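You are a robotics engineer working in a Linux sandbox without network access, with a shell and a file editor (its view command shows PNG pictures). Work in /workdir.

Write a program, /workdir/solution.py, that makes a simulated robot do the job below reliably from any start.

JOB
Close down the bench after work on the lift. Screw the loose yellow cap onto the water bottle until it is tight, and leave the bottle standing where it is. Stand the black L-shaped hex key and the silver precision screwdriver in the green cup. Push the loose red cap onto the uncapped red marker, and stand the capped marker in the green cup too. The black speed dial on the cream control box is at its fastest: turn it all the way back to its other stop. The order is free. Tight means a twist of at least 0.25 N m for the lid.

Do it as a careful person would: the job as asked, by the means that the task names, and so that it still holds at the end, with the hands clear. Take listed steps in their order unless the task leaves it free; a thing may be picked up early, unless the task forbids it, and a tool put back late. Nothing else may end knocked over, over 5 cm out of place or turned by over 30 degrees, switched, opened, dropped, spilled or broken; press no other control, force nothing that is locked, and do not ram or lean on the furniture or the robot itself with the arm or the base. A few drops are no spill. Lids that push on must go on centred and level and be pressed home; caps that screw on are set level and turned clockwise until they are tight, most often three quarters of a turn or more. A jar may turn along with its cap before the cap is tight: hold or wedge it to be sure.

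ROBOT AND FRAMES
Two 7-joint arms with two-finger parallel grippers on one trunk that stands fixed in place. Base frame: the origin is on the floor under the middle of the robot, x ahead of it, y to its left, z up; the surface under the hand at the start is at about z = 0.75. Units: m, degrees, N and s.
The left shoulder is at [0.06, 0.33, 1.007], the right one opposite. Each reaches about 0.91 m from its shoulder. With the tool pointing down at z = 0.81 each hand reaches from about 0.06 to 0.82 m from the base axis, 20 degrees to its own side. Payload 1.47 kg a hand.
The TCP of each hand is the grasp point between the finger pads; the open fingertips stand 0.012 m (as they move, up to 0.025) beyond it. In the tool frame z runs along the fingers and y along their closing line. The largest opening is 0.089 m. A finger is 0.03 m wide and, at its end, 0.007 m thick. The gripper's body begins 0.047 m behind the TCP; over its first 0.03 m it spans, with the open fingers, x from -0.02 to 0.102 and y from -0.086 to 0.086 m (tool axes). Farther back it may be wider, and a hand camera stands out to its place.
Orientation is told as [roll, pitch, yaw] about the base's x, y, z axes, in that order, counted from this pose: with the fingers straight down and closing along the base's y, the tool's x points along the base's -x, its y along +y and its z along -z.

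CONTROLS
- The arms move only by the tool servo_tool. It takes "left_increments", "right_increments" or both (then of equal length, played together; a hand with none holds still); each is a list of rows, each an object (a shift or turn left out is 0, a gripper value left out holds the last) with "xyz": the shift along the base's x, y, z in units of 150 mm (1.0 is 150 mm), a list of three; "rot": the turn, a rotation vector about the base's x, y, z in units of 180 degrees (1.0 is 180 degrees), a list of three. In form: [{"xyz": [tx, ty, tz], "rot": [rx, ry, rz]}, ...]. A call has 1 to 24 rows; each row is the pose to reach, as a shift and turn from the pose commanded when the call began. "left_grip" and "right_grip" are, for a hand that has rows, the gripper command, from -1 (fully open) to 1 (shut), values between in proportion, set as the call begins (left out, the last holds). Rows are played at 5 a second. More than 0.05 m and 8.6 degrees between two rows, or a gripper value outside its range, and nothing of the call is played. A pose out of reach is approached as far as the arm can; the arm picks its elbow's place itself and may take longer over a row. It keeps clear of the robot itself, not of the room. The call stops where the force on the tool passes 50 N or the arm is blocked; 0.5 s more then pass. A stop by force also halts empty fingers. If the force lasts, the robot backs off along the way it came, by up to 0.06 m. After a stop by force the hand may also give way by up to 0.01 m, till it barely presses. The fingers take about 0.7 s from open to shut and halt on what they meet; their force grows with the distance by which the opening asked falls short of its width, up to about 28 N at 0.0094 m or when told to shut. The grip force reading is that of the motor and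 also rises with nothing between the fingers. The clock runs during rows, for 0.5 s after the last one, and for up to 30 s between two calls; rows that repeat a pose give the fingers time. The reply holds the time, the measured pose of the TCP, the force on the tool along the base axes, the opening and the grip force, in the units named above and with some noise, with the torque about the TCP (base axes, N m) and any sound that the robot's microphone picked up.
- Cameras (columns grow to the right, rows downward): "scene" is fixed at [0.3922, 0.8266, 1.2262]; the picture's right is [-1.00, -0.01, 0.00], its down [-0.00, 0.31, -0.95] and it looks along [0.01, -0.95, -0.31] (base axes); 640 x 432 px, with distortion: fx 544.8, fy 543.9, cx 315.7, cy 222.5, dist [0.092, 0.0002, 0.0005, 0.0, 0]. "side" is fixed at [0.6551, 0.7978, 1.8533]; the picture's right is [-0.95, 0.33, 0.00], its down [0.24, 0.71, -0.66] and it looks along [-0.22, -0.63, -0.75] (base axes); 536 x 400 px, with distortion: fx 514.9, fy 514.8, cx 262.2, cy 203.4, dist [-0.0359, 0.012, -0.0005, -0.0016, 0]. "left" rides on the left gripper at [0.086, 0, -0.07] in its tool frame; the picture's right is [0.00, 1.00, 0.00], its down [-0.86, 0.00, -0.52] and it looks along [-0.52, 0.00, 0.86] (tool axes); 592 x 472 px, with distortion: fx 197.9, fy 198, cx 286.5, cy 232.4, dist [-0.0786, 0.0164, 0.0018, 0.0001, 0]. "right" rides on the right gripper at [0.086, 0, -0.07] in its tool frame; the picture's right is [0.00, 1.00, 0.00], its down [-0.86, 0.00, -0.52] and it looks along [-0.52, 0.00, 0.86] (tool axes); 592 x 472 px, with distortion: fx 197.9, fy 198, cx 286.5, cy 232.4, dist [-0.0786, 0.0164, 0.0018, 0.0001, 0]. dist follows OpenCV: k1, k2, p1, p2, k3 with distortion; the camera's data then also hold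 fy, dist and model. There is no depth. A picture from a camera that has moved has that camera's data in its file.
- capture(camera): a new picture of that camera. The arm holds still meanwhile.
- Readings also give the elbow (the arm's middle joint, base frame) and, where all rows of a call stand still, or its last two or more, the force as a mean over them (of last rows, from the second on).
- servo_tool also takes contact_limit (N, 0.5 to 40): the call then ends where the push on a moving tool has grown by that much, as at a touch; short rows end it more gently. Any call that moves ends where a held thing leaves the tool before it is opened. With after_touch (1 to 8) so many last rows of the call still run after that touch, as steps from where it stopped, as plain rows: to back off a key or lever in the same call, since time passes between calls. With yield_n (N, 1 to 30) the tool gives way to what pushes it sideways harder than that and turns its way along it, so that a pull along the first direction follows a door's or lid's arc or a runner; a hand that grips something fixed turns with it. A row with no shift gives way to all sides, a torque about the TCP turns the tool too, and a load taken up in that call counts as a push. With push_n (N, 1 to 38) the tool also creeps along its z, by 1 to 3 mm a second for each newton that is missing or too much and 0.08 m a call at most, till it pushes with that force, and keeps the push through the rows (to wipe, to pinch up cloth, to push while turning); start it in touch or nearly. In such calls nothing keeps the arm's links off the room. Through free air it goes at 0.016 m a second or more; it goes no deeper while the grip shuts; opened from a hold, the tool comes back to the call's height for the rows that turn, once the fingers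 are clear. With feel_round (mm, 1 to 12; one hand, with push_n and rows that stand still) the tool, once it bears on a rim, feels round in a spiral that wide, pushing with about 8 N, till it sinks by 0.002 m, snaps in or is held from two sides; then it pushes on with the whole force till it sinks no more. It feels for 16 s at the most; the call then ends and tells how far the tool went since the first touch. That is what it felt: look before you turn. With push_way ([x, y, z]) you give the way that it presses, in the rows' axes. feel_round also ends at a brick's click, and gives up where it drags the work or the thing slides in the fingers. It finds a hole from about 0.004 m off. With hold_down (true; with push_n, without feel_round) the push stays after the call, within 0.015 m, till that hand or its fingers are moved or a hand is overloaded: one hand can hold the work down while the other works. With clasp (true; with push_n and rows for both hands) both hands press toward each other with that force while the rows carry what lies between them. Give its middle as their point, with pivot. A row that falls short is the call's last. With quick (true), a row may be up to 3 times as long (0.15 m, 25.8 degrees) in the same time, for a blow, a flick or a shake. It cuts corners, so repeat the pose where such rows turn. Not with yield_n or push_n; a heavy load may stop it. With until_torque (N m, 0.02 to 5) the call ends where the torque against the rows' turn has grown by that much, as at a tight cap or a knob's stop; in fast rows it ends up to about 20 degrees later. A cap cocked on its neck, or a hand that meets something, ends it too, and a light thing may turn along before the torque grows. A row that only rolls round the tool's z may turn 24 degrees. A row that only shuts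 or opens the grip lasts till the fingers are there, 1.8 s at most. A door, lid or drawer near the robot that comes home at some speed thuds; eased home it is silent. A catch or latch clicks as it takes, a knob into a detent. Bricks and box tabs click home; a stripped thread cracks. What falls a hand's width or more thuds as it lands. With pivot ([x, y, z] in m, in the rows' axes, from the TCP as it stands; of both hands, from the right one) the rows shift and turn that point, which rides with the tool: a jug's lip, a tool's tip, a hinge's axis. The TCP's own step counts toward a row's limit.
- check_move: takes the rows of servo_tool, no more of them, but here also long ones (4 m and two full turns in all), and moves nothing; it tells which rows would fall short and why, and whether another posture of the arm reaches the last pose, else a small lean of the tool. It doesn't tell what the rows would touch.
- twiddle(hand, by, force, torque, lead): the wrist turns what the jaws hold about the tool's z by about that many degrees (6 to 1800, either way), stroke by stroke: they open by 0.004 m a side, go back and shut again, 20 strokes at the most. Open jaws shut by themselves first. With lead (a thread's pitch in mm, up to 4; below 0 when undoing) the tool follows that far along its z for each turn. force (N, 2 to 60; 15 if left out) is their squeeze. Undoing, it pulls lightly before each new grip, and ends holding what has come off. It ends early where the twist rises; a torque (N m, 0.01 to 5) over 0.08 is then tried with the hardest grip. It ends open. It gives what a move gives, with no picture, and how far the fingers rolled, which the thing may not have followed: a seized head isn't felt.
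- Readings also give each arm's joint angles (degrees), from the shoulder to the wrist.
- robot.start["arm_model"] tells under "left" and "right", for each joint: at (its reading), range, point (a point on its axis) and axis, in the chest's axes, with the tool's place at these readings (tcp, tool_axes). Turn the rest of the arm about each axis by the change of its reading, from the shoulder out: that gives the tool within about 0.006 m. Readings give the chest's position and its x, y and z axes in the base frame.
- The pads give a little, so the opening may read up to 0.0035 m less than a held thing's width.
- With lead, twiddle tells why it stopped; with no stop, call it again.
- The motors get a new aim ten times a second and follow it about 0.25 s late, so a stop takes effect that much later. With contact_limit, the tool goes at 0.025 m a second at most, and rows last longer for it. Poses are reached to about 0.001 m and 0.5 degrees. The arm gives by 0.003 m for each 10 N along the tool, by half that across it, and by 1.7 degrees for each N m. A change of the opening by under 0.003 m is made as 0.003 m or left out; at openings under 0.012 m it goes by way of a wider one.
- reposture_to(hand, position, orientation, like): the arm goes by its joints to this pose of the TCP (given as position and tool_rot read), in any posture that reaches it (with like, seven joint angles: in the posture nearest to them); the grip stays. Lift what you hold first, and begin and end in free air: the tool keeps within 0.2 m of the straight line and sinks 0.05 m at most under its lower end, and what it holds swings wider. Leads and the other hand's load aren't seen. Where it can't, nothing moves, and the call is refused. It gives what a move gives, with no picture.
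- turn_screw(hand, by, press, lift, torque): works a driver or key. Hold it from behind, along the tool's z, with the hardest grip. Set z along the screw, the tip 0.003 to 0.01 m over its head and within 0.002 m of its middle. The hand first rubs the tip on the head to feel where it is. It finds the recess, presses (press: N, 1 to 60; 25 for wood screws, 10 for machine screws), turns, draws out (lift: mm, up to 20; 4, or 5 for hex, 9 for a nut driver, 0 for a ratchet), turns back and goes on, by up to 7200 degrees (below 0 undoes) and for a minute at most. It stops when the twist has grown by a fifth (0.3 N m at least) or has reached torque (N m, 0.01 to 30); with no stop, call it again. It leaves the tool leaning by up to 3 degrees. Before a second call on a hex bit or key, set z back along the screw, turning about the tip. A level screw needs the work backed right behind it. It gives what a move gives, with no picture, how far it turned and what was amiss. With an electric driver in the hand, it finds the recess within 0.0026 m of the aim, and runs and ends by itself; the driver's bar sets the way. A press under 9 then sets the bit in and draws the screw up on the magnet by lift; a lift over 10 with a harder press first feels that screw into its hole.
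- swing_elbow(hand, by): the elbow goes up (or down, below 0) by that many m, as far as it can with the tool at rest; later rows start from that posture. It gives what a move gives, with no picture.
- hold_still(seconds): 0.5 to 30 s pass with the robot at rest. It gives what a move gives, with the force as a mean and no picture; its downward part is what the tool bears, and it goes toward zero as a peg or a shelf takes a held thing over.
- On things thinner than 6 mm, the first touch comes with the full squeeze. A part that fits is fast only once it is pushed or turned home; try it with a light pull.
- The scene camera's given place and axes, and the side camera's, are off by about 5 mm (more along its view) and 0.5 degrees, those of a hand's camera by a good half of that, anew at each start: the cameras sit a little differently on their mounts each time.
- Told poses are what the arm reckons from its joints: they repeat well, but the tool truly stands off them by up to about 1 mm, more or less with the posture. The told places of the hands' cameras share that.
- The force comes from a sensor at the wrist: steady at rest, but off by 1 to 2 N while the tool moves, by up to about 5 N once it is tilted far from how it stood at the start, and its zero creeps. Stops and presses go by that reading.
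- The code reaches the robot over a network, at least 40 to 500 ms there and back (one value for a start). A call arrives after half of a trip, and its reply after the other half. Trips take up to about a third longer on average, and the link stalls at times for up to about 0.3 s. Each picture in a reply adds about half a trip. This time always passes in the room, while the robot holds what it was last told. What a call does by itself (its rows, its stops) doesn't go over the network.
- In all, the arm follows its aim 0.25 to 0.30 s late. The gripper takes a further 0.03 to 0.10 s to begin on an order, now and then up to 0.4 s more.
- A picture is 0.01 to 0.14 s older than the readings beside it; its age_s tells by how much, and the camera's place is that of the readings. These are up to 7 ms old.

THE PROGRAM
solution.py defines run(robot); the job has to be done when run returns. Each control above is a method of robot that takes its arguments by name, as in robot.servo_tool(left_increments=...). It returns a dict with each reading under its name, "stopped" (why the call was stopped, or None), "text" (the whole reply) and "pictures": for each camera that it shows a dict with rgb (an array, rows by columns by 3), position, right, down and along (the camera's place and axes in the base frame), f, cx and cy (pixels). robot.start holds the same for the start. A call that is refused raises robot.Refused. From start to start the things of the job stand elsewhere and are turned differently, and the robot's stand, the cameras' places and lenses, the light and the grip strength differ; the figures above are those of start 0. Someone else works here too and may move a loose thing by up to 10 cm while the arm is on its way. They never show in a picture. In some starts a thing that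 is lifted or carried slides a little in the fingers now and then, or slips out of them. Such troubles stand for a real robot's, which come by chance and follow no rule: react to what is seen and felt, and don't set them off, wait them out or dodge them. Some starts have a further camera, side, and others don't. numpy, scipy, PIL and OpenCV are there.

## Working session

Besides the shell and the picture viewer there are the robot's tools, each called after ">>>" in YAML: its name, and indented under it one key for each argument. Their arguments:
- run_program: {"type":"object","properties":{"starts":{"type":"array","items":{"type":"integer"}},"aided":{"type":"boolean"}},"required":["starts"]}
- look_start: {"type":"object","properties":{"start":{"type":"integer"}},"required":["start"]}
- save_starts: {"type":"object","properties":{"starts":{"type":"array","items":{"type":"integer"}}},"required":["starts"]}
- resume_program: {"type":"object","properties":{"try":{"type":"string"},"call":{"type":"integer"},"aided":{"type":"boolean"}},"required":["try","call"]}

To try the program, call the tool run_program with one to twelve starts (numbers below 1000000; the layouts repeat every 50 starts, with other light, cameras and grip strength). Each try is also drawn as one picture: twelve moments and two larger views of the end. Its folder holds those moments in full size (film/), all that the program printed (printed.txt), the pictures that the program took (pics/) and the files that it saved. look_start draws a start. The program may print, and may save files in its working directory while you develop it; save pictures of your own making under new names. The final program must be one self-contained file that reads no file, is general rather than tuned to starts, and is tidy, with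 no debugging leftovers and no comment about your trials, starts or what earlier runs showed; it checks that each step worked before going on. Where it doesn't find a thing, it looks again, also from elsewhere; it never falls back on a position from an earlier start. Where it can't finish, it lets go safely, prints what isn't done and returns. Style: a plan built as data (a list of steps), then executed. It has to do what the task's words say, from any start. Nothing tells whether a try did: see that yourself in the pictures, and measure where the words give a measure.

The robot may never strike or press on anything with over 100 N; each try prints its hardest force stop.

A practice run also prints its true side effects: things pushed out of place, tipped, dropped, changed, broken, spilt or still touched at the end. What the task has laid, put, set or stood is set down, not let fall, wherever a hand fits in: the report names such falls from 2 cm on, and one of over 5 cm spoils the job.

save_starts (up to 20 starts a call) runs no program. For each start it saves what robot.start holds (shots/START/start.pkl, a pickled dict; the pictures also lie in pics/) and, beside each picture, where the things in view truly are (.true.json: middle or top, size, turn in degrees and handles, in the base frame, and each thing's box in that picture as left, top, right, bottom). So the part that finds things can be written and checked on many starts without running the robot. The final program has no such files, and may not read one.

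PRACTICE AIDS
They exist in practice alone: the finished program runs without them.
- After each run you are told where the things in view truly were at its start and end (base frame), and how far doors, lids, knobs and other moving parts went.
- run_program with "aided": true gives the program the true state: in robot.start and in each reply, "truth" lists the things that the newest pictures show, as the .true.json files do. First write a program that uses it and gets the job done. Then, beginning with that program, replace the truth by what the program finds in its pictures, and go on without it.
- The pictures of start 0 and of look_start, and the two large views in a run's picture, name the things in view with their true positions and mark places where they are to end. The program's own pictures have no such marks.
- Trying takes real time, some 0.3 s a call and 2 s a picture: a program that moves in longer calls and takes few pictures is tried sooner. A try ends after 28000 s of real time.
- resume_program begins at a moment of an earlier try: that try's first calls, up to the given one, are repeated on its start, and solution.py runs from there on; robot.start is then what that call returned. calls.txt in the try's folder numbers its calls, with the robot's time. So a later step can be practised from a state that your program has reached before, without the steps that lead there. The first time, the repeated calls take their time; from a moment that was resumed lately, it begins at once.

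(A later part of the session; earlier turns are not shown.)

View /workdir/dev/m.png

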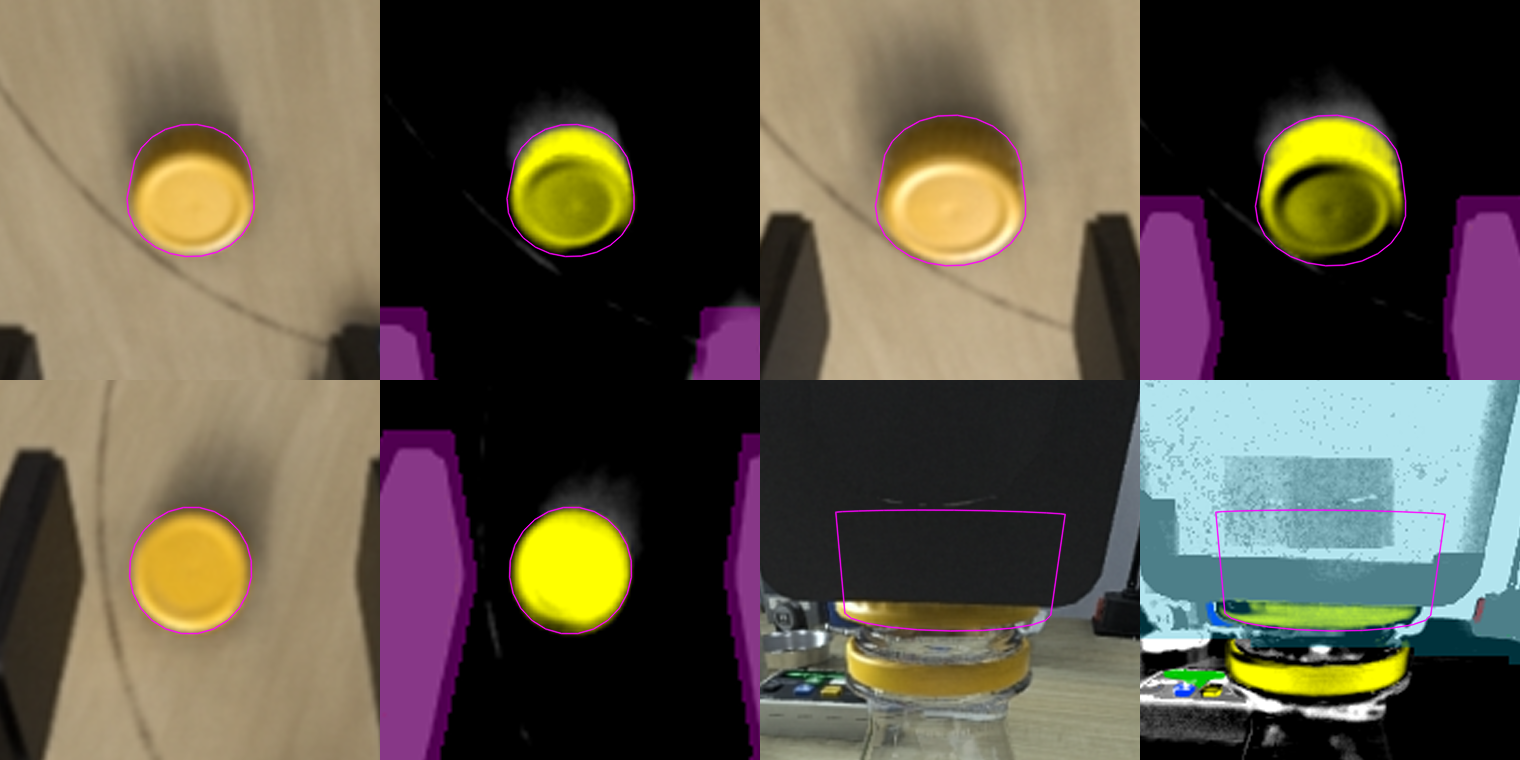

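```bash
cd /workdir && wc -l src/*.py && cat src/a_geometry.py src/b_shapes.py
```

```text
   218 src/a_geometry.py
   103 src/b_shapes.py
   474 src/c_vision.py
   216 src/d_motion.py
   286 src/e_bench.py
   191 src/f_handling.py
   583 src/g_job.py
  2071 total
"""Closes down the bench: caps the bottle and the marker, fills the cup, turns the dial back."""
import copy
import itertools
from dataclasses import dataclass

import cv2
import numpy as np
from scipy import ndimage
from scipy.linalg import block_diag
from scipy.optimize import least_squares
from scipy.spatial import cKDTree
from scipy.spatial.transform import Rotation

HANDS = ("left", "right")
OTHER = {"left": "right", "right": "left"}
SIDE = {"left": 1.0, "right": -1.0}
X, Y, Z = np.eye(3)
TABLE = 0.75
FULL_OPEN = 0.089


class Trouble(Exception):
    """A step did not work; the plan may try it again."""


# ---------------------------------------------------------------- poses (4 x 4, often stacked)

def unit(v):
    v = np.asarray(v, float)
    return v / np.maximum(np.linalg.norm(v, axis=-1, keepdims=True), 1e-12)


def heading(degrees):
    a = np.radians(degrees)
    return np.stack([np.cos(a), np.sin(a), np.zeros_like(a)], -1)


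def bearing(v):
    return np.degrees(np.arctan2(v[..., 1], v[..., 0]))


def pose(position=(0.0, 0.0, 0.0), rotation=np.eye(3)):
    position, rotation = np.asarray(position, float), np.asarray(rotation, float)
    T = np.zeros(np.broadcast_shapes(position.shape[:-1], rotation.shape[:-2]) + (4, 4))
    T[..., :3, :3], T[..., :3, 3], T[..., 3, 3] = rotation, position, 1.0
    return T


def turn(axis, degrees):
    vector = np.radians(np.asarray(degrees, float))[..., None] * np.asarray(axis, float)
    return pose(rotation=Rotation.from_rotvec(vector.reshape(-1, 3)).as_matrix().reshape(vector.shape + (3,)))


def frame(origin, z, x):
    """The pose at origin with its z axis along z and its x axis as near to x as can be."""
    z, x = np.broadcast_arrays(unit(z), np.asarray(x, float))
    y = unit(np.cross(z, x))
    return pose(origin, np.stack([np.cross(y, z), y, z], -1))


def shifted(T, by):
    return pose(by) @ T


def turned(T, point, axis, degrees):
    return pose(point) @ turn(axis, degrees) @ pose(-np.asarray(point)) @ T


def apply(T, points):
    return np.asarray(points, float) @ np.swapaxes(T[..., :3, :3], -1, -2) + T[..., None, :3, 3]


def at(T, point):
    return T[..., :3, :3] @ np.asarray(point, float) + T[..., :3, 3]


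def difference(A, B):
    """The shift and the rotation vector that lead from pose A to pose B."""
    spin = B[..., :3, :3] @ np.swapaxes(A[..., :3, :3], -1, -2)
    return B[..., :3, 3] - A[..., :3, 3], Rotation.from_matrix(spin).as_rotvec()


def between(A, B, step=0.04, angle=7.5):
    """Evenly spaced poses from A (left out) to B."""
    shift, spin = difference(A, B)
    n = int(max(1, np.ceil(np.linalg.norm(shift) / step), np.ceil(np.degrees(np.linalg.norm(spin)) / angle)))
    part = np.arange(1, n + 1)[:, None] / n
    return pose(A[:3, 3] + part * shift, Rotation.from_rotvec(part * spin).as_matrix() @ A[:3, :3])


FINGERS_DOWN = np.diag([-1.0, 1.0, -1.0])


def reading_to_pose(position, angles):
    return pose(position, Rotation.from_euler("xyz", angles, degrees=True).as_matrix() @ FINGERS_DOWN)


def pose_to_reading(T):
    angles = Rotation.from_matrix(T[:3, :3] @ FINGERS_DOWN).as_euler("xyz", degrees=True)
    return T[:3, 3].tolist(), angles.tolist()


def tool(position, camera_side, lean=0.0):
    """A tool pose with its camera toward that bearing and its fingers leaning that far toward it."""
    return pose(position) @ turn(Z, camera_side) @ turn(Y, -np.asarray(lean, float)) @ frame([0, 0, 0], -Z, X)


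# ---------------------------------------------------------------- the robot's shape and reach

def fingertip(opening):
    """How far the fingertips stand beyond the TCP; the linkage swings them out as it shuts."""
    return np.sqrt(0.055 ** 2 - (opening / 2 - 0.009) ** 2) - 0.0299


def finger_corners(opening):
    return np.array([(x, s * (opening / 2 + y), fingertip(opening))
                     for x in (-0.015, 0.015) for s in (-1, 1) for y in (0.0, 0.007)])


def gripper_spheres(opening):
    """Spheres (x, y, z, radius) in the tool frame that fill the hand."""
    tip, half = fingertip(opening), opening / 2
    spheres = [(0.088, 0, -0.078, 0.022), (0.06, 0, -0.105, 0.013), (-0.048, 0, -0.105, 0.024),
               (0, 0, -0.069, 0.025), (0, 0, -0.165, 0.047), (0, 0, -0.205, 0.045), (0, 0, -0.247, 0.05)]
    for s in (-1, 1):
        for x in (-0.011, 0.0, 0.011):
            spheres += [(x, s * (half + 0.0035), tip - 0.004, 0.0045), (x, s * (half + 0.005), tip - 0.016, 0.006),
                        (x, s * (half + 0.006), tip - 0.03, 0.007)]
        spheres += [(0, s * (half + 0.006), tip - 0.046, 0.013), (0, s * (half + 0.029), tip - 0.063, 0.012),
                    (0, s * (half / 2 + 0.036), tip / 2 - 0.076, 0.012), (0, s * 0.03, -0.069, 0.025),
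                    (0, s * 0.02, -0.095, 0.034), (0, s * 0.011, -0.127, 0.04)]
    return np.array(spheres)


def moved_spheres(T, spheres):
    centres = apply(T, spheres[:, :3])
    return np.concatenate([centres, np.broadcast_to(spheres[:, 3:], centres.shape[:-1] + (1,))], -1)


class Arm:
    """Kinematics of one arm; joint vectors are in radians and come in stacks."""

    def __init__(self, start, hand):
        model = start["arm_model"][hand]
        chest = np.array(start["chest position"])
        self.zero = np.radians(model["at"])
        self.low, self.high = np.radians(model["range"]).T
        self.points = np.array(model["point"]) + chest
        self.axes = unit(model["axis"])
        self.cross = np.array([np.cross(np.eye(3), axis) for axis in self.axes])
        self.tcp = frame(np.array(model["tcp"]) + chest, model["tool_axes"][2], model["tool_axes"][0])
        self.shoulder = self.points[0]
        self.roll = np.sign(self.axes[6] @ self.tcp[:3, 2])         # which way the last joint turns the tool

    def forward(self, q):
        """The tool poses, and a point on and the direction of each joint's axis."""
        R, t = np.broadcast_to(np.eye(3), (len(q), 3, 3)), np.zeros((len(q), 3))
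        points, axes = [], []
        for j, K in enumerate(self.cross):
            points.append(R @ self.points[j] + t)
            axes.append(R @ self.axes[j])
            angle = (q[:, j] - self.zero[j])[:, None, None]
            R = R @ (np.eye(3) + np.sin(angle) * K + (1 - np.cos(angle)) * (K @ K))
            t = points[-1] - R @ self.points[j]
        return pose(t, R) @ self.tcp, np.stack(points, 1), np.stack(axes, 1)

    def approach(self, q, goals, rounds):
        """Least-norm steps toward the goals, as the servo takes them; also gives what is left."""
        for k in range(rounds + 1):
            T, points, axes = self.forward(q)
            shift, spin = difference(T, goals)
            error = np.hstack([shift, 0.3 * spin])
            if k < rounds:
                J = np.concatenate([np.cross(axes, T[:, None, :3, 3] - points), 0.3 * axes], 2)
                gram = np.swapaxes(J, 1, 2) @ J + 2e-4 * np.eye(6)
                step = (J @ np.linalg.solve(gram, error[..., None]))[..., 0]
                q = q + step * np.minimum(1.0, 0.35 / np.maximum(np.abs(step).max(1, keepdims=True), 1e-9))
        return q, np.linalg.norm(error, axis=1)

    def solve(self, goals):
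        """Elbow-up postures for the goals, and how comfortable they are (below zero: not usable)."""
        wrist = goals[:, :3, 3] - 0.25 * goals[:, :3, 2] - self.shoulder
        q = np.tile(np.radians([0.0, 0, 0, 110, 0, 70, 0]), (len(goals), 1))
        q[:, 0] = np.arctan2(wrist[:, 1], wrist[:, 0]) * self.axes[0, 2]
        for _ in range(3):
            T, _, axes = self.forward(q)
            x, want = T[:, :3, 0], goals[:, :3, 0]
            q[:, 6] += np.arctan2(np.sum(np.cross(x, want) * axes[:, 6], 1), np.sum(x * want, 1))
            q, error = self.approach(q, goals, 6)
        q[:, 6] = (q[:, 6] + np.pi) % (2 * np.pi) - np.pi
        return q, np.where(error < 0.001, self.comfort(q), -1.0)

    def comfort(self, q):
        """The least angle left to a joint's end, or to an elbow or wrist that is straight or folded up."""
        low = np.maximum(self.low + np.radians(5), np.radians([-180, -180, -180, 32, -180, 8, -180]))
        high = np.minimum(self.high - np.radians(5), np.radians([180, 180, 180, 160, 180, 140, 180]))
        return np.minimum(q - low, high - q).min(-1)

    def follow(self, q, path):
        """The postures that the servo passes along a path from q, or None if it would not get through."""
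        postures, q = [], q[None]
        for goal in path:
            q, error = self.approach(q, goal[None], 2)
            if error[0] > 0.001:
                q, error = self.approach(q, goal[None], 6)
            if error[0] > 0.002 or np.minimum(q - self.low, self.high - q).min() < np.radians(3):
                return None
            postures.append(q[0])
        return np.array(postures)

    def link_spheres(self, q):
        """Spheres round the forearm and the upper arm."""
        _, points, _ = self.forward(q)
        shoulder, elbow, wrist = points[:, 1], points[:, 3], points[:, 5]
        centres = [wrist + (elbow - wrist) * part for part in np.linspace(0, 1, 7)]
        centres += [elbow + (shoulder - elbow) * part for part in (0.25, 0.5, 0.75)]
        radii = np.array([0.055, 0.06, 0.065, 0.07, 0.07, 0.07, 0.07, 0.07, 0.07, 0.07])
        return np.concatenate([np.stack(centres, 1), np.broadcast_to(radii[:, None], (len(q), len(radii), 1))], -1)


# ---------------------------------------------------------------- what the things look like

@dataclass
class Part:
    """A convex piece of a thing: its colour cue, the points of its outline and spheres that fill it."""
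    cue: str
    outline: np.ndarray
    spheres: np.ndarray


def drum(cue, low, high, radius, top_radius=None, place=np.eye(4), hollow=False):
    top_radius = radius if top_radius is None else top_radius
    circle = heading(np.arange(0.0, 360.0, 15.0 if radius < 0.02 else 7.5))
    rings = np.linspace((low, radius), (high, top_radius), 2 + int((high - low) / 0.005))
    wall = circle * rings[:, None, 1:] + Z * rings[:, None, :1]
    if hollow:
        spheres = np.pad(wall.reshape(-1, 3), ((0, 0), (0, 1)))
    elif radius < 0.01:
        inset = np.minimum(rings[:, 1] * 0.8, (high - low) / 2)
        spheres = np.pad(np.stack([np.clip(rings[:, 0], low + inset, high - inset), rings[:, 1]], 1), ((0, 0), (2, 0)))
    else:
        spheres = np.pad(np.concatenate([wall[:, ::2] * (k, k, 1) for k in (0.3, 0.65, 1.0)], 1).reshape(-1, 3),
                         ((0, 0), (0, 1)))
    return Part(cue, apply(place, wall[[0, -1]].reshape(-1, 3)), moved_spheres(place, spheres))


def block(cue, xs, ys, zs):
    lattice = [np.linspace(a, b, 2 + int((b - a) / 0.007)) for a, b in (xs, ys, zs)]
    return Part(cue, np.array(list(itertools.product(xs, ys, zs))), np.array(list(itertools.product(*lattice, [0.0]))))


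@dataclass
class Shape:
    """A thing in its own frame, z along its axis. Parts without a cue are solid but are not compared."""
    parts: list
    rests: list                 # the poses in which it can rest on the bench at the origin
    least_match: float = 0.5
    round: bool = True
    telltale: object = None     # a small piece of it without which it is something else

    def __post_init__(self):
        self.outline = np.concatenate([part.outline for part in self.parts])
        self.spheres = np.concatenate([part.spheres for part in self.parts])
        self.middle = (self.outline.min(0) + self.outline.max(0)) / 2
        self.cues = sorted({part.cue for part in self.parts} - {"", "clear"})

    def has_heading(self, T):
        return not self.round or bool(abs(T[2, 2]) < 0.9)


def lying(radius, side=Y):
    return frame((0, 0, TABLE + radius), X, side)


UPRIGHT = pose((0, 0, TABLE))
CUP_HEIGHT, CUP_FLOOR, CUP_FOOT, CUP_RIM = 0.1, 0.003, 0.027, 0.0365
BOTTLE_RADIUS, BOTTLE_HEIGHT = 0.032, 0.213
LID_RADIUS, LID_HEIGHT, LID_LOOSE, LID_TIGHT = 0.016, 0.013, 0.2065, 0.2035
PEN_RADIUS, NECK_RADIUS, BARREL_END, NECK_END, MARKER_LENGTH, CAP_LENGTH = 0.009, 0.006, 0.089, 0.108, 0.118, 0.046
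KEY_LENGTH, KEY_ARM, KEY_RADIUS = 0.0925, 0.0335, 0.0028
DRIVER_LENGTH, DRIVER_RADIUS = 0.166, 0.0083
PANEL, KEY_TOP, DIAL_TOP, DIAL_WIDTH, DIAL_SWING = 0.045, 0.0535, 0.065, 0.007, 35.0

BARREL = [drum("red", 0.0, 0.009, PEN_RADIUS), drum("pale", 0.009, 0.059, PEN_RADIUS),
          drum("red", 0.059, 0.064, PEN_RADIUS), drum("pale", 0.064, BARREL_END, PEN_RADIUS)]
NIB = [drum("red", BARREL_END, NECK_END, NECK_RADIUS), drum("red", NECK_END, MARKER_LENGTH, 0.0018)]
BOTTLE = [drum("", 0.0, 0.135, BOTTLE_RADIUS), drum("", 0.135, 0.196, BOTTLE_RADIUS, 0.013),
          drum("label", 0.02, 0.145, BOTTLE_RADIUS - 0.002)]
NECK = [drum("yellow", 0.1976, 0.2018, 0.0152), drum("clear", 0.2018, BOTTLE_HEIGHT, 0.0135)]
DRIVER = [drum("steel", 0.0, 0.005, 0.0045, 0.008), drum("steel", 0.005, 0.0555, DRIVER_RADIUS),
          drum("steel", 0.0555, 0.0645, 0.0077), drum("steel", 0.0645, 0.1215, 0.0075, 0.0062),
          drum("steel", 0.1215, 0.1385, 0.0055, 0.0022), drum("steel", 0.1385, DRIVER_LENGTH, 0.0011)]
STOP_BUTTON = pose((0.0598, 0, 0))

SHAPES = {
    "cup": Shape([drum("green", 0.0, CUP_HEIGHT, CUP_FOOT, CUP_RIM, hollow=True)], [UPRIGHT], 0.5),
    "bottle": Shape(BOTTLE + NECK, [UPRIGHT], 0.22),
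    "neck": Shape(NECK, [UPRIGHT], 0.45),
    "closed bottle": Shape(BOTTLE + [drum("yellow", 0.198, LID_TIGHT + LID_HEIGHT, LID_RADIUS)], [UPRIGHT], 0.4),
    "box": Shape([block("", (-0.02, 0.103), (-0.028, 0.148), (0.0, PANEL)),
                  block("", (-0.001, 0.027), (0.113, 0.128), (PANEL, 0.056)),
                  block("", (0.023, 0.041), (0.033, 0.051), (PANEL, KEY_TOP)),
                  block("yellow", (-0.0063, 0.0117), (0.033, 0.051), (PANEL, KEY_TOP)),
                  block("blue", (-0.0063, 0.0117), (0.0666, 0.0846), (PANEL, KEY_TOP)),
                  block("green", (0.023, 0.041), (0.0666, 0.0846), (PANEL, KEY_TOP)),
                  drum("yellow", PANEL - 0.0005, PANEL, 0.0225, place=STOP_BUTTON),
                  drum("red", PANEL, 0.065, 0.0075, place=STOP_BUTTON),
                  drum("red", 0.065, 0.075, 0.0175, 0.016, place=STOP_BUTTON),
                  drum("", 0.075, 0.082, 0.016, 0.01, place=STOP_BUTTON)], [UPRIGHT], 0.35, round=False),
    "lid": Shape([drum("yellow", 0.0, LID_HEIGHT, LID_RADIUS)], [UPRIGHT, lying(LID_RADIUS)]),
    "cap": Shape([drum("red", 0.0, CAP_LENGTH, PEN_RADIUS)], [UPRIGHT, lying(PEN_RADIUS)]),
    "marker": Shape(BARREL + NIB, [lying(PEN_RADIUS)], 0.42),
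    "capped marker": Shape(BARREL + [drum("red", BARREL_END, BARREL_END + CAP_LENGTH, PEN_RADIUS)],
                           [lying(PEN_RADIUS)], 0.42),
    "key": Shape([drum("steel", 0.003, KEY_LENGTH, KEY_RADIUS),
                  drum("steel", 0.003, KEY_ARM, KEY_RADIUS, place=turn(Y, 90.0))],
                 [lying(KEY_RADIUS), lying(KEY_RADIUS, -Y)], 0.55, round=False,
                 telltale=Shape([drum("clear", -0.005, KEY_LENGTH, 0.007),
                                 drum("steel", 0.007, KEY_ARM, KEY_RADIUS, place=turn(Y, 90.0))], [])),
    "screwdriver": Shape(DRIVER, [lying(0.0085)], 0.58),
}
```

```bash
cd /workdir && sed -n 1,420p src/c_vision.py
```

```text
# ---------------------------------------------------------------- pictures

BENCH = (0.2, 0.92, -0.62, 0.62)        # the part of the bench that is searched: x from, to, y from, to
WOOD = np.array([1.1, 1.0, 0.78])       # the hue of the bench top, to which each picture is balanced
GREY_CUES = ("pale", "label", "steel", "clutter")
NOISE = 0.6                             # of a cue in one pixel, allowing for the errors that neighbours share


def ramp(value, zero, one):
    return np.clip((value - zero) / (one - zero), 0.0, 1.0).astype(np.float32)


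def through_lens(picture, points):
    """Pixels of points that are given in the camera's own axes."""
    depth = np.maximum(points[..., 2], 0.005)
    x, y = np.clip(points[..., 0] / depth, -3, 3), np.clip(points[..., 1] / depth, -3, 3)
    k1, k2, p1, p2, k3 = picture.get("dist", np.zeros(5))
    r2 = x * x + y * y
    radial = 1 + r2 * (k1 + r2 * (k2 + r2 * k3))
    u = x * radial + 2 * p1 * x * y + p2 * (r2 + 2 * x * x)
    v = y * radial + p1 * (r2 + 2 * y * y) + 2 * p2 * x * y
    fx, fy = picture["f"], picture.get("fy", picture["f"])
    return np.stack([fx * u + picture["cx"] - 0.5, fy * v + picture["cy"] - 0.5], -1)


def told_camera(picture):
    return frame(picture["position"], picture["along"], picture["right"])


def sample(image, pixels):
    return ndimage.map_coordinates(image, [pixels[..., 1], pixels[..., 0]], order=1)


def paint(canvas, pixels, value):
    hull = cv2.convexHull(np.round(np.clip(pixels, -4000, 4000) * 16).astype(np.int32))
    cv2.fillConvexPoly(canvas, hull, value, shift=4)


# Edges of a finger's outline: from, to (x, y outward of the pad, z from the tip) and which way is outside.
FINGER_EDGES = np.array([[(0.009, 0.0007, 0), (-0.009, 0.0007, 0), (0, -1, 1)],
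                         [(-0.0157, 0.0007, -0.006), (-0.0157, 0.0007, -0.028), (-1, -1, 0)],
                         [(0.016, 0.007, -0.004), (0.016, 0.007, -0.010), (0, 1, 0)],
                         [(0.016, 0.008, -0.021), (0.016, 0.008, -0.032), (0, 1, 0)],
                         [(0.014, 0.0037, 0), (0.014, 0.0057, 0), (0, 0, 1)]])


def find_mount(pictures, mount, opening):
    """Corrects a hand camera's place in the tool frame by where its pictures show the open fingers."""
    start, end, outward = np.swapaxes(FINGER_EDGES, 0, 1)
    edge = np.linspace(start, end, 8) + (0, opening / 2, fingertip(opening))
    points, along, outward = (np.concatenate([a, a * (1, -1, 1)]).reshape(-1, 3)
                              for a in np.broadcast_arrays(edge, unit(end - start), outward))

    def pixels(shift, nudge=0.0):
        return through_lens(pictures[0], (points + nudge - mount[:3, 3] - shift[..., None, :]) @ mount[:3, :3])

    zero = np.zeros(3)
    normal = unit(pixels(zero, 1e-4 * along) - pixels(zero))[:, ::-1] * (1, -1)
    normal *= np.sign(np.sum(normal * (pixels(zero, 1e-4 * outward) - pixels(zero)), 1))[:, None]
    grey = np.max([picture["rgb"].mean(2) for picture in pictures], 0)
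    shifts = np.array(list(itertools.product(np.arange(-0.01, 0.0101, 0.001), repeat=3)))
    tried = pixels(shifts)
    contrast = sample(np.sqrt(grey), tried + 1.5 * normal) - sample(np.sqrt(grey), tried - 1.5 * normal)
    shift = shifts[contrast.sum(1).argmax()]
    across = np.arange(-3, 3.01, 0.25)
    for _ in range(2):
        profile = sample(grey, pixels(shift)[:, None] + across[:, None] * normal[:, None])
        dark, light = profile[:, :3].mean(1, keepdims=True), profile[:, -3:].mean(1, keepdims=True)
        covered = np.clip((light - profile) / np.maximum(light - dark, 1), 0, 1).sum(1, keepdims=True)
        found = pixels(shift) + (across[0] + 0.25 * (covered - 0.5)) * normal
        sharp = (light - dark)[:, 0] > 30
        shift = least_squares(lambda s: np.r_[np.sum((pixels(s) - found) * normal, 1) * sharp / 0.3, s / 0.004],
                              shift, loss="soft_l1", x_scale=1e-3).x
    return shifted(mount, shift)


def gripper_outlines(opening):
    """Convex pieces, in the tool frame, that cover what the hand hides from its own camera."""
    tip, half = fingertip(opening), opening / 2
    sections = [[(0.0, tip), (0.0085, tip), (0.0085, tip - 0.04), (0.0, tip - 0.04)],
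                [(0.008, tip - 0.011), (0.0125, tip - 0.011), (0.0125, tip - 0.04), (0.008, tip - 0.04)],
                [(-0.003, tip - 0.04), (0.015, tip - 0.036), (0.043, tip - 0.06), (0.06 - half, -0.09),
                 (0.01 - half, -0.055)]]
    pieces = [np.array([(x, s * (half + y), z) for x in (-width, width) for y, z in section])
              for s in (-1, 1) for section, width in zip(sections, (0.016, 0.01, 0.0155))]
    return pieces + [np.array([(x, s * 0.053, z) for s in (-1, 1) for x, z in
                               ((-0.02, -0.046), (0.023, -0.046), (0.034, -0.08), (0.04, -0.11), (-0.02, -0.11))])]


class View:
    """One picture with its camera's pose, its colour cues and the pixels in which they can be trusted."""

    def __init__(self, picture, camera, wood=WOOD, other_arm=()):
        self.picture, self.camera, self.inverse = picture, camera, np.linalg.inv(camera)
        self.rgb = picture["rgb"].astype(np.float32)
        self.unique, self.seen, self.backed = np.ones((3,) + self.rgb.shape[:2], np.uint8)
        self.wood, self.other_arm, self.maps = wood, other_arm, None

    def project(self, points):
        return through_lens(self.picture, points @ self.inverse[:3, :3].T + self.inverse[:3, 3])

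    def depth(self, points):
        return (points - self.camera[:3, 3]) @ self.camera[:3, 2]

    def cover(self, pieces):
        mask = np.zeros_like(self.seen)
        for piece in pieces:
            if self.depth(piece).max() > 0.01:
                paint(mask, self.project(piece), 1)
        return mask

    def hiding(self, alike=(), before=(), behind=()):
        """A copy of this view that allows for pieces like the thing sought, before it or behind it.

        A colour counts even where it may be hidden, but its absence does not; what is behind spoils only grey cues.
        """
        view = copy.copy(self)
        alike, before, behind = (1 - cv2.dilate(self.cover(pieces), np.ones((5, 5), np.uint8))
                                 for pieces in (alike, before, behind))
        view.unique, view.seen, view.backed = self.unique & alike, self.seen & alike & before, self.backed & behind
        return view

    def back_with(self, top):
        """Notes where the bench top, a convex outline, is the background: grey things stand out only there."""
        picture, (rows, columns) = self.picture, self.seen.shape
        pixels = np.stack(np.meshgrid(np.arange(2.0, columns, 4), np.arange(2.0, rows, 4)), -1)
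        lens = np.array([[picture["f"], 0, picture["cx"]], [0, picture.get("fy", picture["f"]), picture["cy"]], Z])
        rays = cv2.undistortPoints(pixels.reshape(-1, 1, 2), lens, np.array(picture.get("dist", np.zeros(5)), float))
        rays = np.pad(rays[:, 0], ((0, 0), (0, 1)), constant_values=1.0) @ self.camera[:3, :3].T
        spots = self.camera[:3, 3] + rays * ((TABLE - self.camera[2, 3]) / np.minimum(rays[:, 2:], -1e-6))
        backed = lies_within(top, spots, 0.006).reshape(pixels.shape[:2]).astype(np.uint8)
        self.backed = cv2.resize(backed, (columns, rows), interpolation=cv2.INTER_NEAREST)

    def trusted(self, cue):
        if cue in GREY_CUES:
            return (self.seen & self.backed).astype(np.float32)
        return (self.seen | self.unique & (self.cues()[cue] > 0.6) if cue else self.seen).astype(np.float32)

    def at_points(self, cue, points):
        """The cue, or with None the colour, where a grid of points is seen, and how far it is trusted there."""
        pixels = self.project(points).astype(np.float32)
        trusted = cv2.remap(self.trusted(cue), pixels, None, cv2.INTER_LINEAR) * (self.depth(points) > 0.02)
        return cv2.remap(self.cues()[cue] if cue else self.rgb, pixels, None, cv2.INTER_LINEAR), trusted

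    def wood_colour(self):
        """The hue of the bench top in this picture, or the one given if little of the bench is seen."""
        colours, seen = self.at_points(None, level_grid((0.33, 0.8, -0.45, 0.5), TABLE, 0.008))
        r, g, b = colours[seen > 0.9].T + 1
        woody = (r > g) & (g > b) & (r < 1.35 * g) & (b > 0.5 * g) & (r > 1.15 * b) & (g > 50) & (r < 252)
        if woody.sum() > 150:
            return np.array([np.median(r[woody] / g[woody]), 1.0, np.median(b[woody] / g[woody])])
        return self.wood

    def cues(self):
        """For each colour cue, how surely each pixel has it."""
        if self.maps is None:
            self.wood = self.wood_colour()
            r, g, b = np.moveaxis(self.rgb / (self.wood / WOOD).astype(np.float32), 2, 0)
            maps = {"red": ramp((r - g - abs(g - b)) / (r + 15), 0.08, 0.45),
                    "yellow": ramp((b + 8) / (np.minimum(r, g) + 8), 0.68, 0.32) * ramp(r / (g + 1), 0.85, 1.0),
                    "green": ramp((g - np.maximum(r, b)) / (g + 12), 0.04, 0.24),
                    "blue": ramp((b - r) / (b + 25), 0.15, 0.35) * ramp(b / (g + 1), 1.0, 1.15)}
            maps["yellow"] *= ramp(g / (r + 1), 0.5, 0.62)
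            plain = 1 - np.max(list(maps.values()), 0)
            glare = ramp(self.rgb[..., 0], 244, 252)
            grey = ramp((b + 6) / (r + 6), 0.79, 0.91) * plain
            woody = np.minimum(plain, 1 - grey * (1 - glare)) * self.seen * (g > 45) + 1e-4
            light = (g + 1) / (cv2.blur(woody * (g + 1), (41, 41)) / cv2.blur(woody, (41, 41)))
            dark = np.maximum(ramp(light, 0.86, 0.52), ramp(g, 45, 25)) * plain
            maps["pale"] = grey * ramp(light, 0.45, 0.7) * (1 - glare * ramp(self.rgb[..., 2], 250, 238))
            maps["label"] = np.maximum(maps["pale"], maps["green"])
            maps["steel"] = np.maximum(grey * (1 - glare), dark)
            maps["clutter"] = np.max([maps["steel"], maps["pale"], 1 - plain], 0)
            self.maps = maps
        return self.maps


def level_grid(region, height, step):
    x, y = np.meshgrid(np.arange(region[0], region[1], step), np.arange(region[2], region[3], step))
    return np.stack([x, y, np.full_like(x, height)], -1)


def lies_within(outline, points, margin):
    """Which points lie, seen from above, inside a convex counterclockwise outline by that margin."""
    inward = unit(np.roll(outline, -1, 0) - outline)[:, ::-1] * (-1, 1)
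    return (points[..., :2] @ inward.T - np.sum(outline * inward, 1)).min(-1) > margin


def pieces_of(name, T):
    return [apply(T, part.outline) for part in SHAPES[name].parts]


# ---------------------------------------------------------------- finding things

class Patch:
    """The bit of a view round a thing, in which drawings of the thing are compared with the cues."""
    FINE = 4

    def __init__(self, view, shape, T, blur):
        self.view, self.shape, self.blur = view, shape, blur
        points = apply(T, np.concatenate([part.outline for part in shape.parts if part.cue]))
        pixels = view.project(points)
        self.step = int(np.sqrt(np.prod(np.minimum(np.ptp(pixels, axis=0), 400)) / 9000)) + 1
        margin = (3 * blur + 4) * self.step
        self.low = np.maximum(pixels.min(0) - margin, 0).astype(int)
        self.size = ((np.minimum(pixels.max(0) + margin, view.seen.shape[::-1]) - self.low) // self.step).astype(int)
        self.pixel = self.step * view.depth(points.mean(0)) / view.picture["f"]
        self.usable = self.size.min() > 6 and view.depth(points).min() > 0.015
        if self.usable:
            seen = np.array([self.cut(view.trusted(cue)) for cue in shape.cues])
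            self.seen, drawn = seen * (1 - self.draw(T, ["clear"])), self.draw(T, shape.cues)
            reach = np.ones((2 * int(2 * blur + 2) + 1,) * 2, np.uint8)
            self.near = np.array([cv2.dilate((layer > 0).astype(np.uint8), reach) > 0 for layer in drawn])
            self.cues = self.smooth([self.cut(view.cues()[cue]) for cue in shape.cues])
            whole = [sum(cv2.contourArea(cv2.convexHull(view.project(apply(T, part.outline)).astype(np.float32)))
                         for part in shape.parts if part.cue == cue) for cue in shape.cues]
            self.shares = np.minimum((drawn * seen).sum((1, 2)) * self.step ** 2 / np.maximum(whole, 1.0), 1.0)
            self.share = self.shares.mean()
            self.usable = self.share > 0.12

    def cut(self, image):
        (u, v), (w, h) = self.low, self.size * self.step
        return cv2.resize(image[v:v + h, u:u + w], tuple(self.size), interpolation=cv2.INTER_AREA)

    def smooth(self, layers):
        return np.array([cv2.GaussianBlur(layer, (0, 0), self.blur) for layer in layers * self.seen]) * self.near

    def draw(self, T, cues):
        canvas = np.zeros(self.size[::-1] * self.FINE, np.uint8)
        parts = [part for part in self.shape.parts if part.cue in cues]
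        eye = at(np.linalg.inv(T), self.view.camera[:3, 3])
        for part in sorted(parts, key=lambda part: -np.linalg.norm(part.outline.mean(0) - eye)):
            pixels = self.view.project(apply(T, part.outline))
            paint(canvas, (pixels - self.low + 0.5) * self.FINE / self.step - 0.5, cues.index(part.cue) + 1)
        return np.array([cv2.resize((canvas == k + 1).astype(np.float32), tuple(self.size),
                                    interpolation=cv2.INTER_AREA) for k in range(len(cues))])

    def misfit(self, T):
        return (self.smooth(self.draw(T, self.shape.cues)) - self.cues)[self.near]

    def slack(self, T):
        """How the misfit changes with the likely errors of each cue's spread and strength."""
        drawn = self.draw(T, self.shape.cues)
        spread = np.hypot(*np.gradient(drawn, axis=(1, 2))) * (0.7 / self.step + 0.0007 / self.pixel)
        alone = np.eye(len(drawn))[:, :, None, None]
        return np.stack([self.smooth(change)[self.near] for change in (*(alone * spread), *(alone * 0.2 * drawn))], 1)

    def overlaps(self, T):
        """For each cue, what drawing and picture have in common over their union, a pixel's shift allowed."""
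        drawn = self.smooth(self.draw(T, self.shape.cues))
        tried = np.array([np.roll(drawn, shift, (1, 2)) for shift in itertools.product((-1, 0, 1), repeat=2)])
        return (np.minimum(tried, self.cues).sum((2, 3)) / (np.maximum(tried, self.cues).sum((2, 3)) + 1e-6)).max(0)


def patches_of(shape, T, views, blur):
    return [patch for patch in (Patch(view, shape, T, blur) for view in views) if patch.usable]


def best_views(shape, T, views, count=3):
    """Those of the views that show most of the thing, and from nearest."""
    def worth(patch):
        return patch.share ** 2 / np.linalg.norm(patch.view.camera[:3, 3] - at(T, shape.middle))
    return [patch.view for patch in sorted(patches_of(shape, T, views, 0.9), key=worth, reverse=True)[:count]]


def match_of(shape, T, views, blur=0.9):
    """How well the views show the cues of the thing at this pose: 1 is perfect; a hidden cue tells nothing."""
    shares, overlaps = np.full(len(shape.cues), 1e-6), np.zeros(len(shape.cues))
    for patch in patches_of(shape, T, views, blur):
        shares, overlaps = shares + patch.shares, overlaps + patch.shares * patch.overlaps(T)
    hidden = np.maximum(0.25 - shares, 0.0)
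    return float(np.exp(np.log((overlaps + hidden * 0.6 * shape.least_match) / (shares + hidden) + 1e-3).mean()))


def refine(shape, T, views, shifts, spins=(), about=None, blurs=(3.0, 1.6, 0.8)):
    """Fits a pose to the views. The shifts and spins (round about) are the errors that it is likely to have.

    Besides, each view may see the thing shifted by the error of its own camera.
    """
    about = shape.middle if about is None else about
    centre, lever = at(T, about), np.linalg.norm(shape.outline - about, axis=1).max()
    twists = block_diag(np.reshape(shifts, (-1, 3)), np.reshape(spins, (-1, 3)))
    count, amounts, seeing = len(twists), np.zeros(len(twists) + 3 * len(views)), []
    for k, view in enumerate(views):
        sight = centre - view.camera[:3, 3]
        axes, distance = frame(centre, sight, view.camera[:3, 0])[:3, :3].T, np.linalg.norm(sight)
        across = np.hypot(0.7 * distance / view.picture["f"], 0.0005)
        effects = np.pad(twists, ((0, 3 * len(views)), (0, 0)))
        effects[count + 3 * k:count + 3 * k + 3, :3] = axes * [[across], [across], [0.002]]
        probes = block_diag(axes * [[1], [1], [distance / lever]], unit(np.reshape(spins, (-1, 3))) / lever)
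        seeing.append((view, effects, probes))

    def moved(twist):
        return pose(centre + twist[:3], Rotation.from_rotvec(twist[3:]).as_matrix()) @ pose(-centre) @ T

    def judge(tried):
        misfit = np.concatenate([patch.misfit(moved(tried @ effects)) for patch, effects in patches]) / NOISE
        excused = slack.T @ misfit
        return misfit, misfit @ misfit - excused @ excuse @ excused + tried @ tried

    for blur in blurs:
        patches, slopes, slacks, in_pixels = [], [], [], []
        for view, effects, probes in seeing:
            twist = amounts @ effects
            patch = Patch(view, shape, moved(twist), blur)
            if patch.usable:
                patches.append((patch, effects))
                in_pixels.append(effects @ np.linalg.pinv(patch.pixel * probes))
                changes = [patch.misfit(moved(twist + half)) - patch.misfit(moved(twist - half))
                           for half in 0.5 * patch.pixel * probes]
                slopes.append((in_pixels[-1] @ changes).T / NOISE)
                slacks.append(patch.slack(moved(twist)) / NOISE)
        if not patches:
            break
        slack = block_diag(*slacks)
        J = np.hstack([np.vstack(slopes), slack])
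        excuse, solver = (np.linalg.inv(M.T @ M + np.eye(M.shape[1])) for M in (slack, J))
        (misfit, cost), stride = judge(amounts), 2 * blur
        for _ in range(7):
            step = -(solver @ (J.T @ misfit + np.pad(amounts, (0, slack.shape[1]))))[:len(amounts)]
            pixels = np.abs(step @ np.hstack(in_pixels)).max() + 1e-9
            tried = amounts + step * min(1.0, stride / pixels)
            new_misfit, new_cost = judge(tried)
            if new_cost < cost:
                amounts, misfit, cost = tried, new_misfit, new_cost
            else:
                stride = min(stride, pixels) / 3
            if min(stride, pixels) < 0.05 * blur:
                break
    return moved(amounts[:count] @ twists)


def guesses(shape, rest, views, region, count):
    """Likely poses in the region, from plans of the cues that are searched with plans of the thing."""
    step = 0.0025
    centred = shifted(rest, -at(rest, shape.middle) * (1, 1, 0))
    half = int(np.linalg.norm(apply(centred, shape.outline)[:, :2], axis=1).max() / step) + 5
    poses = turn(Z, np.arange(0, 360, 7.5 if shape.has_heading(rest) else 360)) @ centred
    scores = 1.0
    for cue in shape.cues:
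        outlines = [part.outline for part in shape.parts if part.cue == cue]
        grid = level_grid(region, apply(rest, np.concatenate(outlines))[:, 2].mean(), step)
        values, trusted = np.swapaxes([view.at_points(cue, grid) for view in views], 0, 1)
        plan = cv2.GaussianBlur((values * trusted).sum(0) / np.maximum(trusted.sum(0), 0.7), (0, 0), 0.8)
        layers = []
        for T in poses:
            inside = np.zeros((2 * half + 1,) * 2, np.uint8)
            for outline in outlines:
                paint(inside, apply(T, outline)[:, :2] / step + half, 1)
            around = cv2.dilate(inside, np.ones((9, 9), np.uint8)) - cv2.dilate(inside, np.ones((3, 3), np.uint8))
            kernel = (inside / inside.sum() - around / around.sum()).astype(np.float32)
            layers.append(cv2.filter2D(plan, -1, kernel, borderType=cv2.BORDER_CONSTANT))
        scores = scores * np.maximum(layers, 0.0)
    best, found = scores.max(0), []
    while len(found) < count and best.max() > 0.03 ** len(shape.cues):
        row, column = np.unravel_index(best.argmax(), best.shape)
        found.append(shifted(poses[scores[:, row, column].argmax()], grid[row, column] * (1, 1, 0)))
        cv2.circle(best, (int(column), int(row)), 12, 0.0, -1)
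    return found


def settle_on_bench(shape, T, views):
    """The resting pose near T that fits the views best, and its match."""
    views = best_views(shape, T, views)
    T = refine(shape, T, views, (0.02 * X, 0.02 * Y), [0.3 * Z] * shape.has_heading(T))
    match = match_of(shape, T, views)
    return T, min(match, 1.8 * match_of(shape.telltale, T, views)) if shape.telltale else match


def end_for_end(shape, T):
    return turned(T, at(T, shape.spheres[:, :3].mean(0)), T[:3, 0] if abs(T[2, 2]) > 0.9 else Z, 180.0)


def search(name, views, top, region=BENCH, last=None):
    """The pose at which the thing rests on the bench top, or None. Its last pose is kept unless another is better."""
    shape = SHAPES[name]
    fits = [] if last is None else [settle_on_bench(shape, last, views)]
    bonus = [0.06] * len(fits)
    if not fits or fits[0][1] < 0.7:
        starts = [T for rest in shape.rests for T in guesses(shape, rest, views, region, 8)
                  if lies_within(top, at(T, shape.middle), 0.0)]
        starts.sort(key=lambda T: -match_of(shape, T, best_views(shape, T, views), 1.5))
        fits += [settle_on_bench(shape, T, views) for T in starts[:3]]
        bonus += [0.0] * 3
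    T, match = max(zip(fits, bonus), key=lambda pair: pair[0][1] + pair[1], default=[(None, 0.0)])[0]
    if match > 0.3 and shape.round and shape.has_heading(T):
        other, other_match = settle_on_bench(shape, end_for_end(shape, T), views)
        if other_match > match + 0.03 * (last is not None):
            T, match = other, other_match
    return T if match >= shape.least_match else None


def hollowness(view, T, height, radius):
    """How much darker the middle of a round thing's end is than its rim."""
    rings = heading(np.arange(0.0, 360.0, 10.0)) * radius * np.array([0.2, 0.45, 0.78, 0.84, 0.9])[:, None, None]
    light = sample(view.rgb[..., 0], view.project(apply(T, rings + height * Z)))
    return 1 - np.median(light[:2]) / (np.median(light[2:].max(0)) + 1)


def seen_aside(view, T, stretch, radius, aside):
    """How far toward aside the view shows a red stretch of a round thing from its axis; None if it is not plain."""
    across, shifts = np.arange(-0.018, 0.018, 0.0002), np.arange(-0.005, 0.005, 0.00005)
    grid = apply(T, np.linspace(*stretch, 8)[:, None] * Z)[:, None] + across[:, None] * aside
    slope = ndimage.gaussian_filter1d(view.at_points("red", grid)[0].mean(0), 4.0, order=1)
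    rise, fall = np.interp(shifts - radius, across, slope), -np.interp(shifts + radius, across, slope)
    best = (rise + fall).argmax()
    return shifts[best] if min(rise[best], fall[best]) > 0.02 else None


def cup_evidence(view, cup):
    """For each pixel, how much speaks for something not red, and for something red, standing in the cup."""
    cues, wall = view.cues(), SHAPES["cup"].outline
    whole, mouth = view.cover([apply(cup, wall * (1.1, 1.1, 1))]), view.cover([apply(cup, wall[wall[:, 2] > 0] * 0.96)])
    green = cv2.GaussianBlur(view.rgb / (view.wood / WOOD).astype(np.float32), (0, 0), 0.7) @ np.float32([-0.5, 1, -0.5])
    green = np.maximum(green, 0) + 2
    around = cv2.morphologyEx(green, cv2.MORPH_CLOSE, cv2.getStructuringElement(cv2.MORPH_ELLIPSE, (15, 15)))
    thing = np.where(mouth, np.maximum(ramp(green / around, 0.88, 0.6), 1 - cues["green"]), cues["clutter"])
    trusted = view.seen & (mouth | (1 - whole) & view.backed)
```

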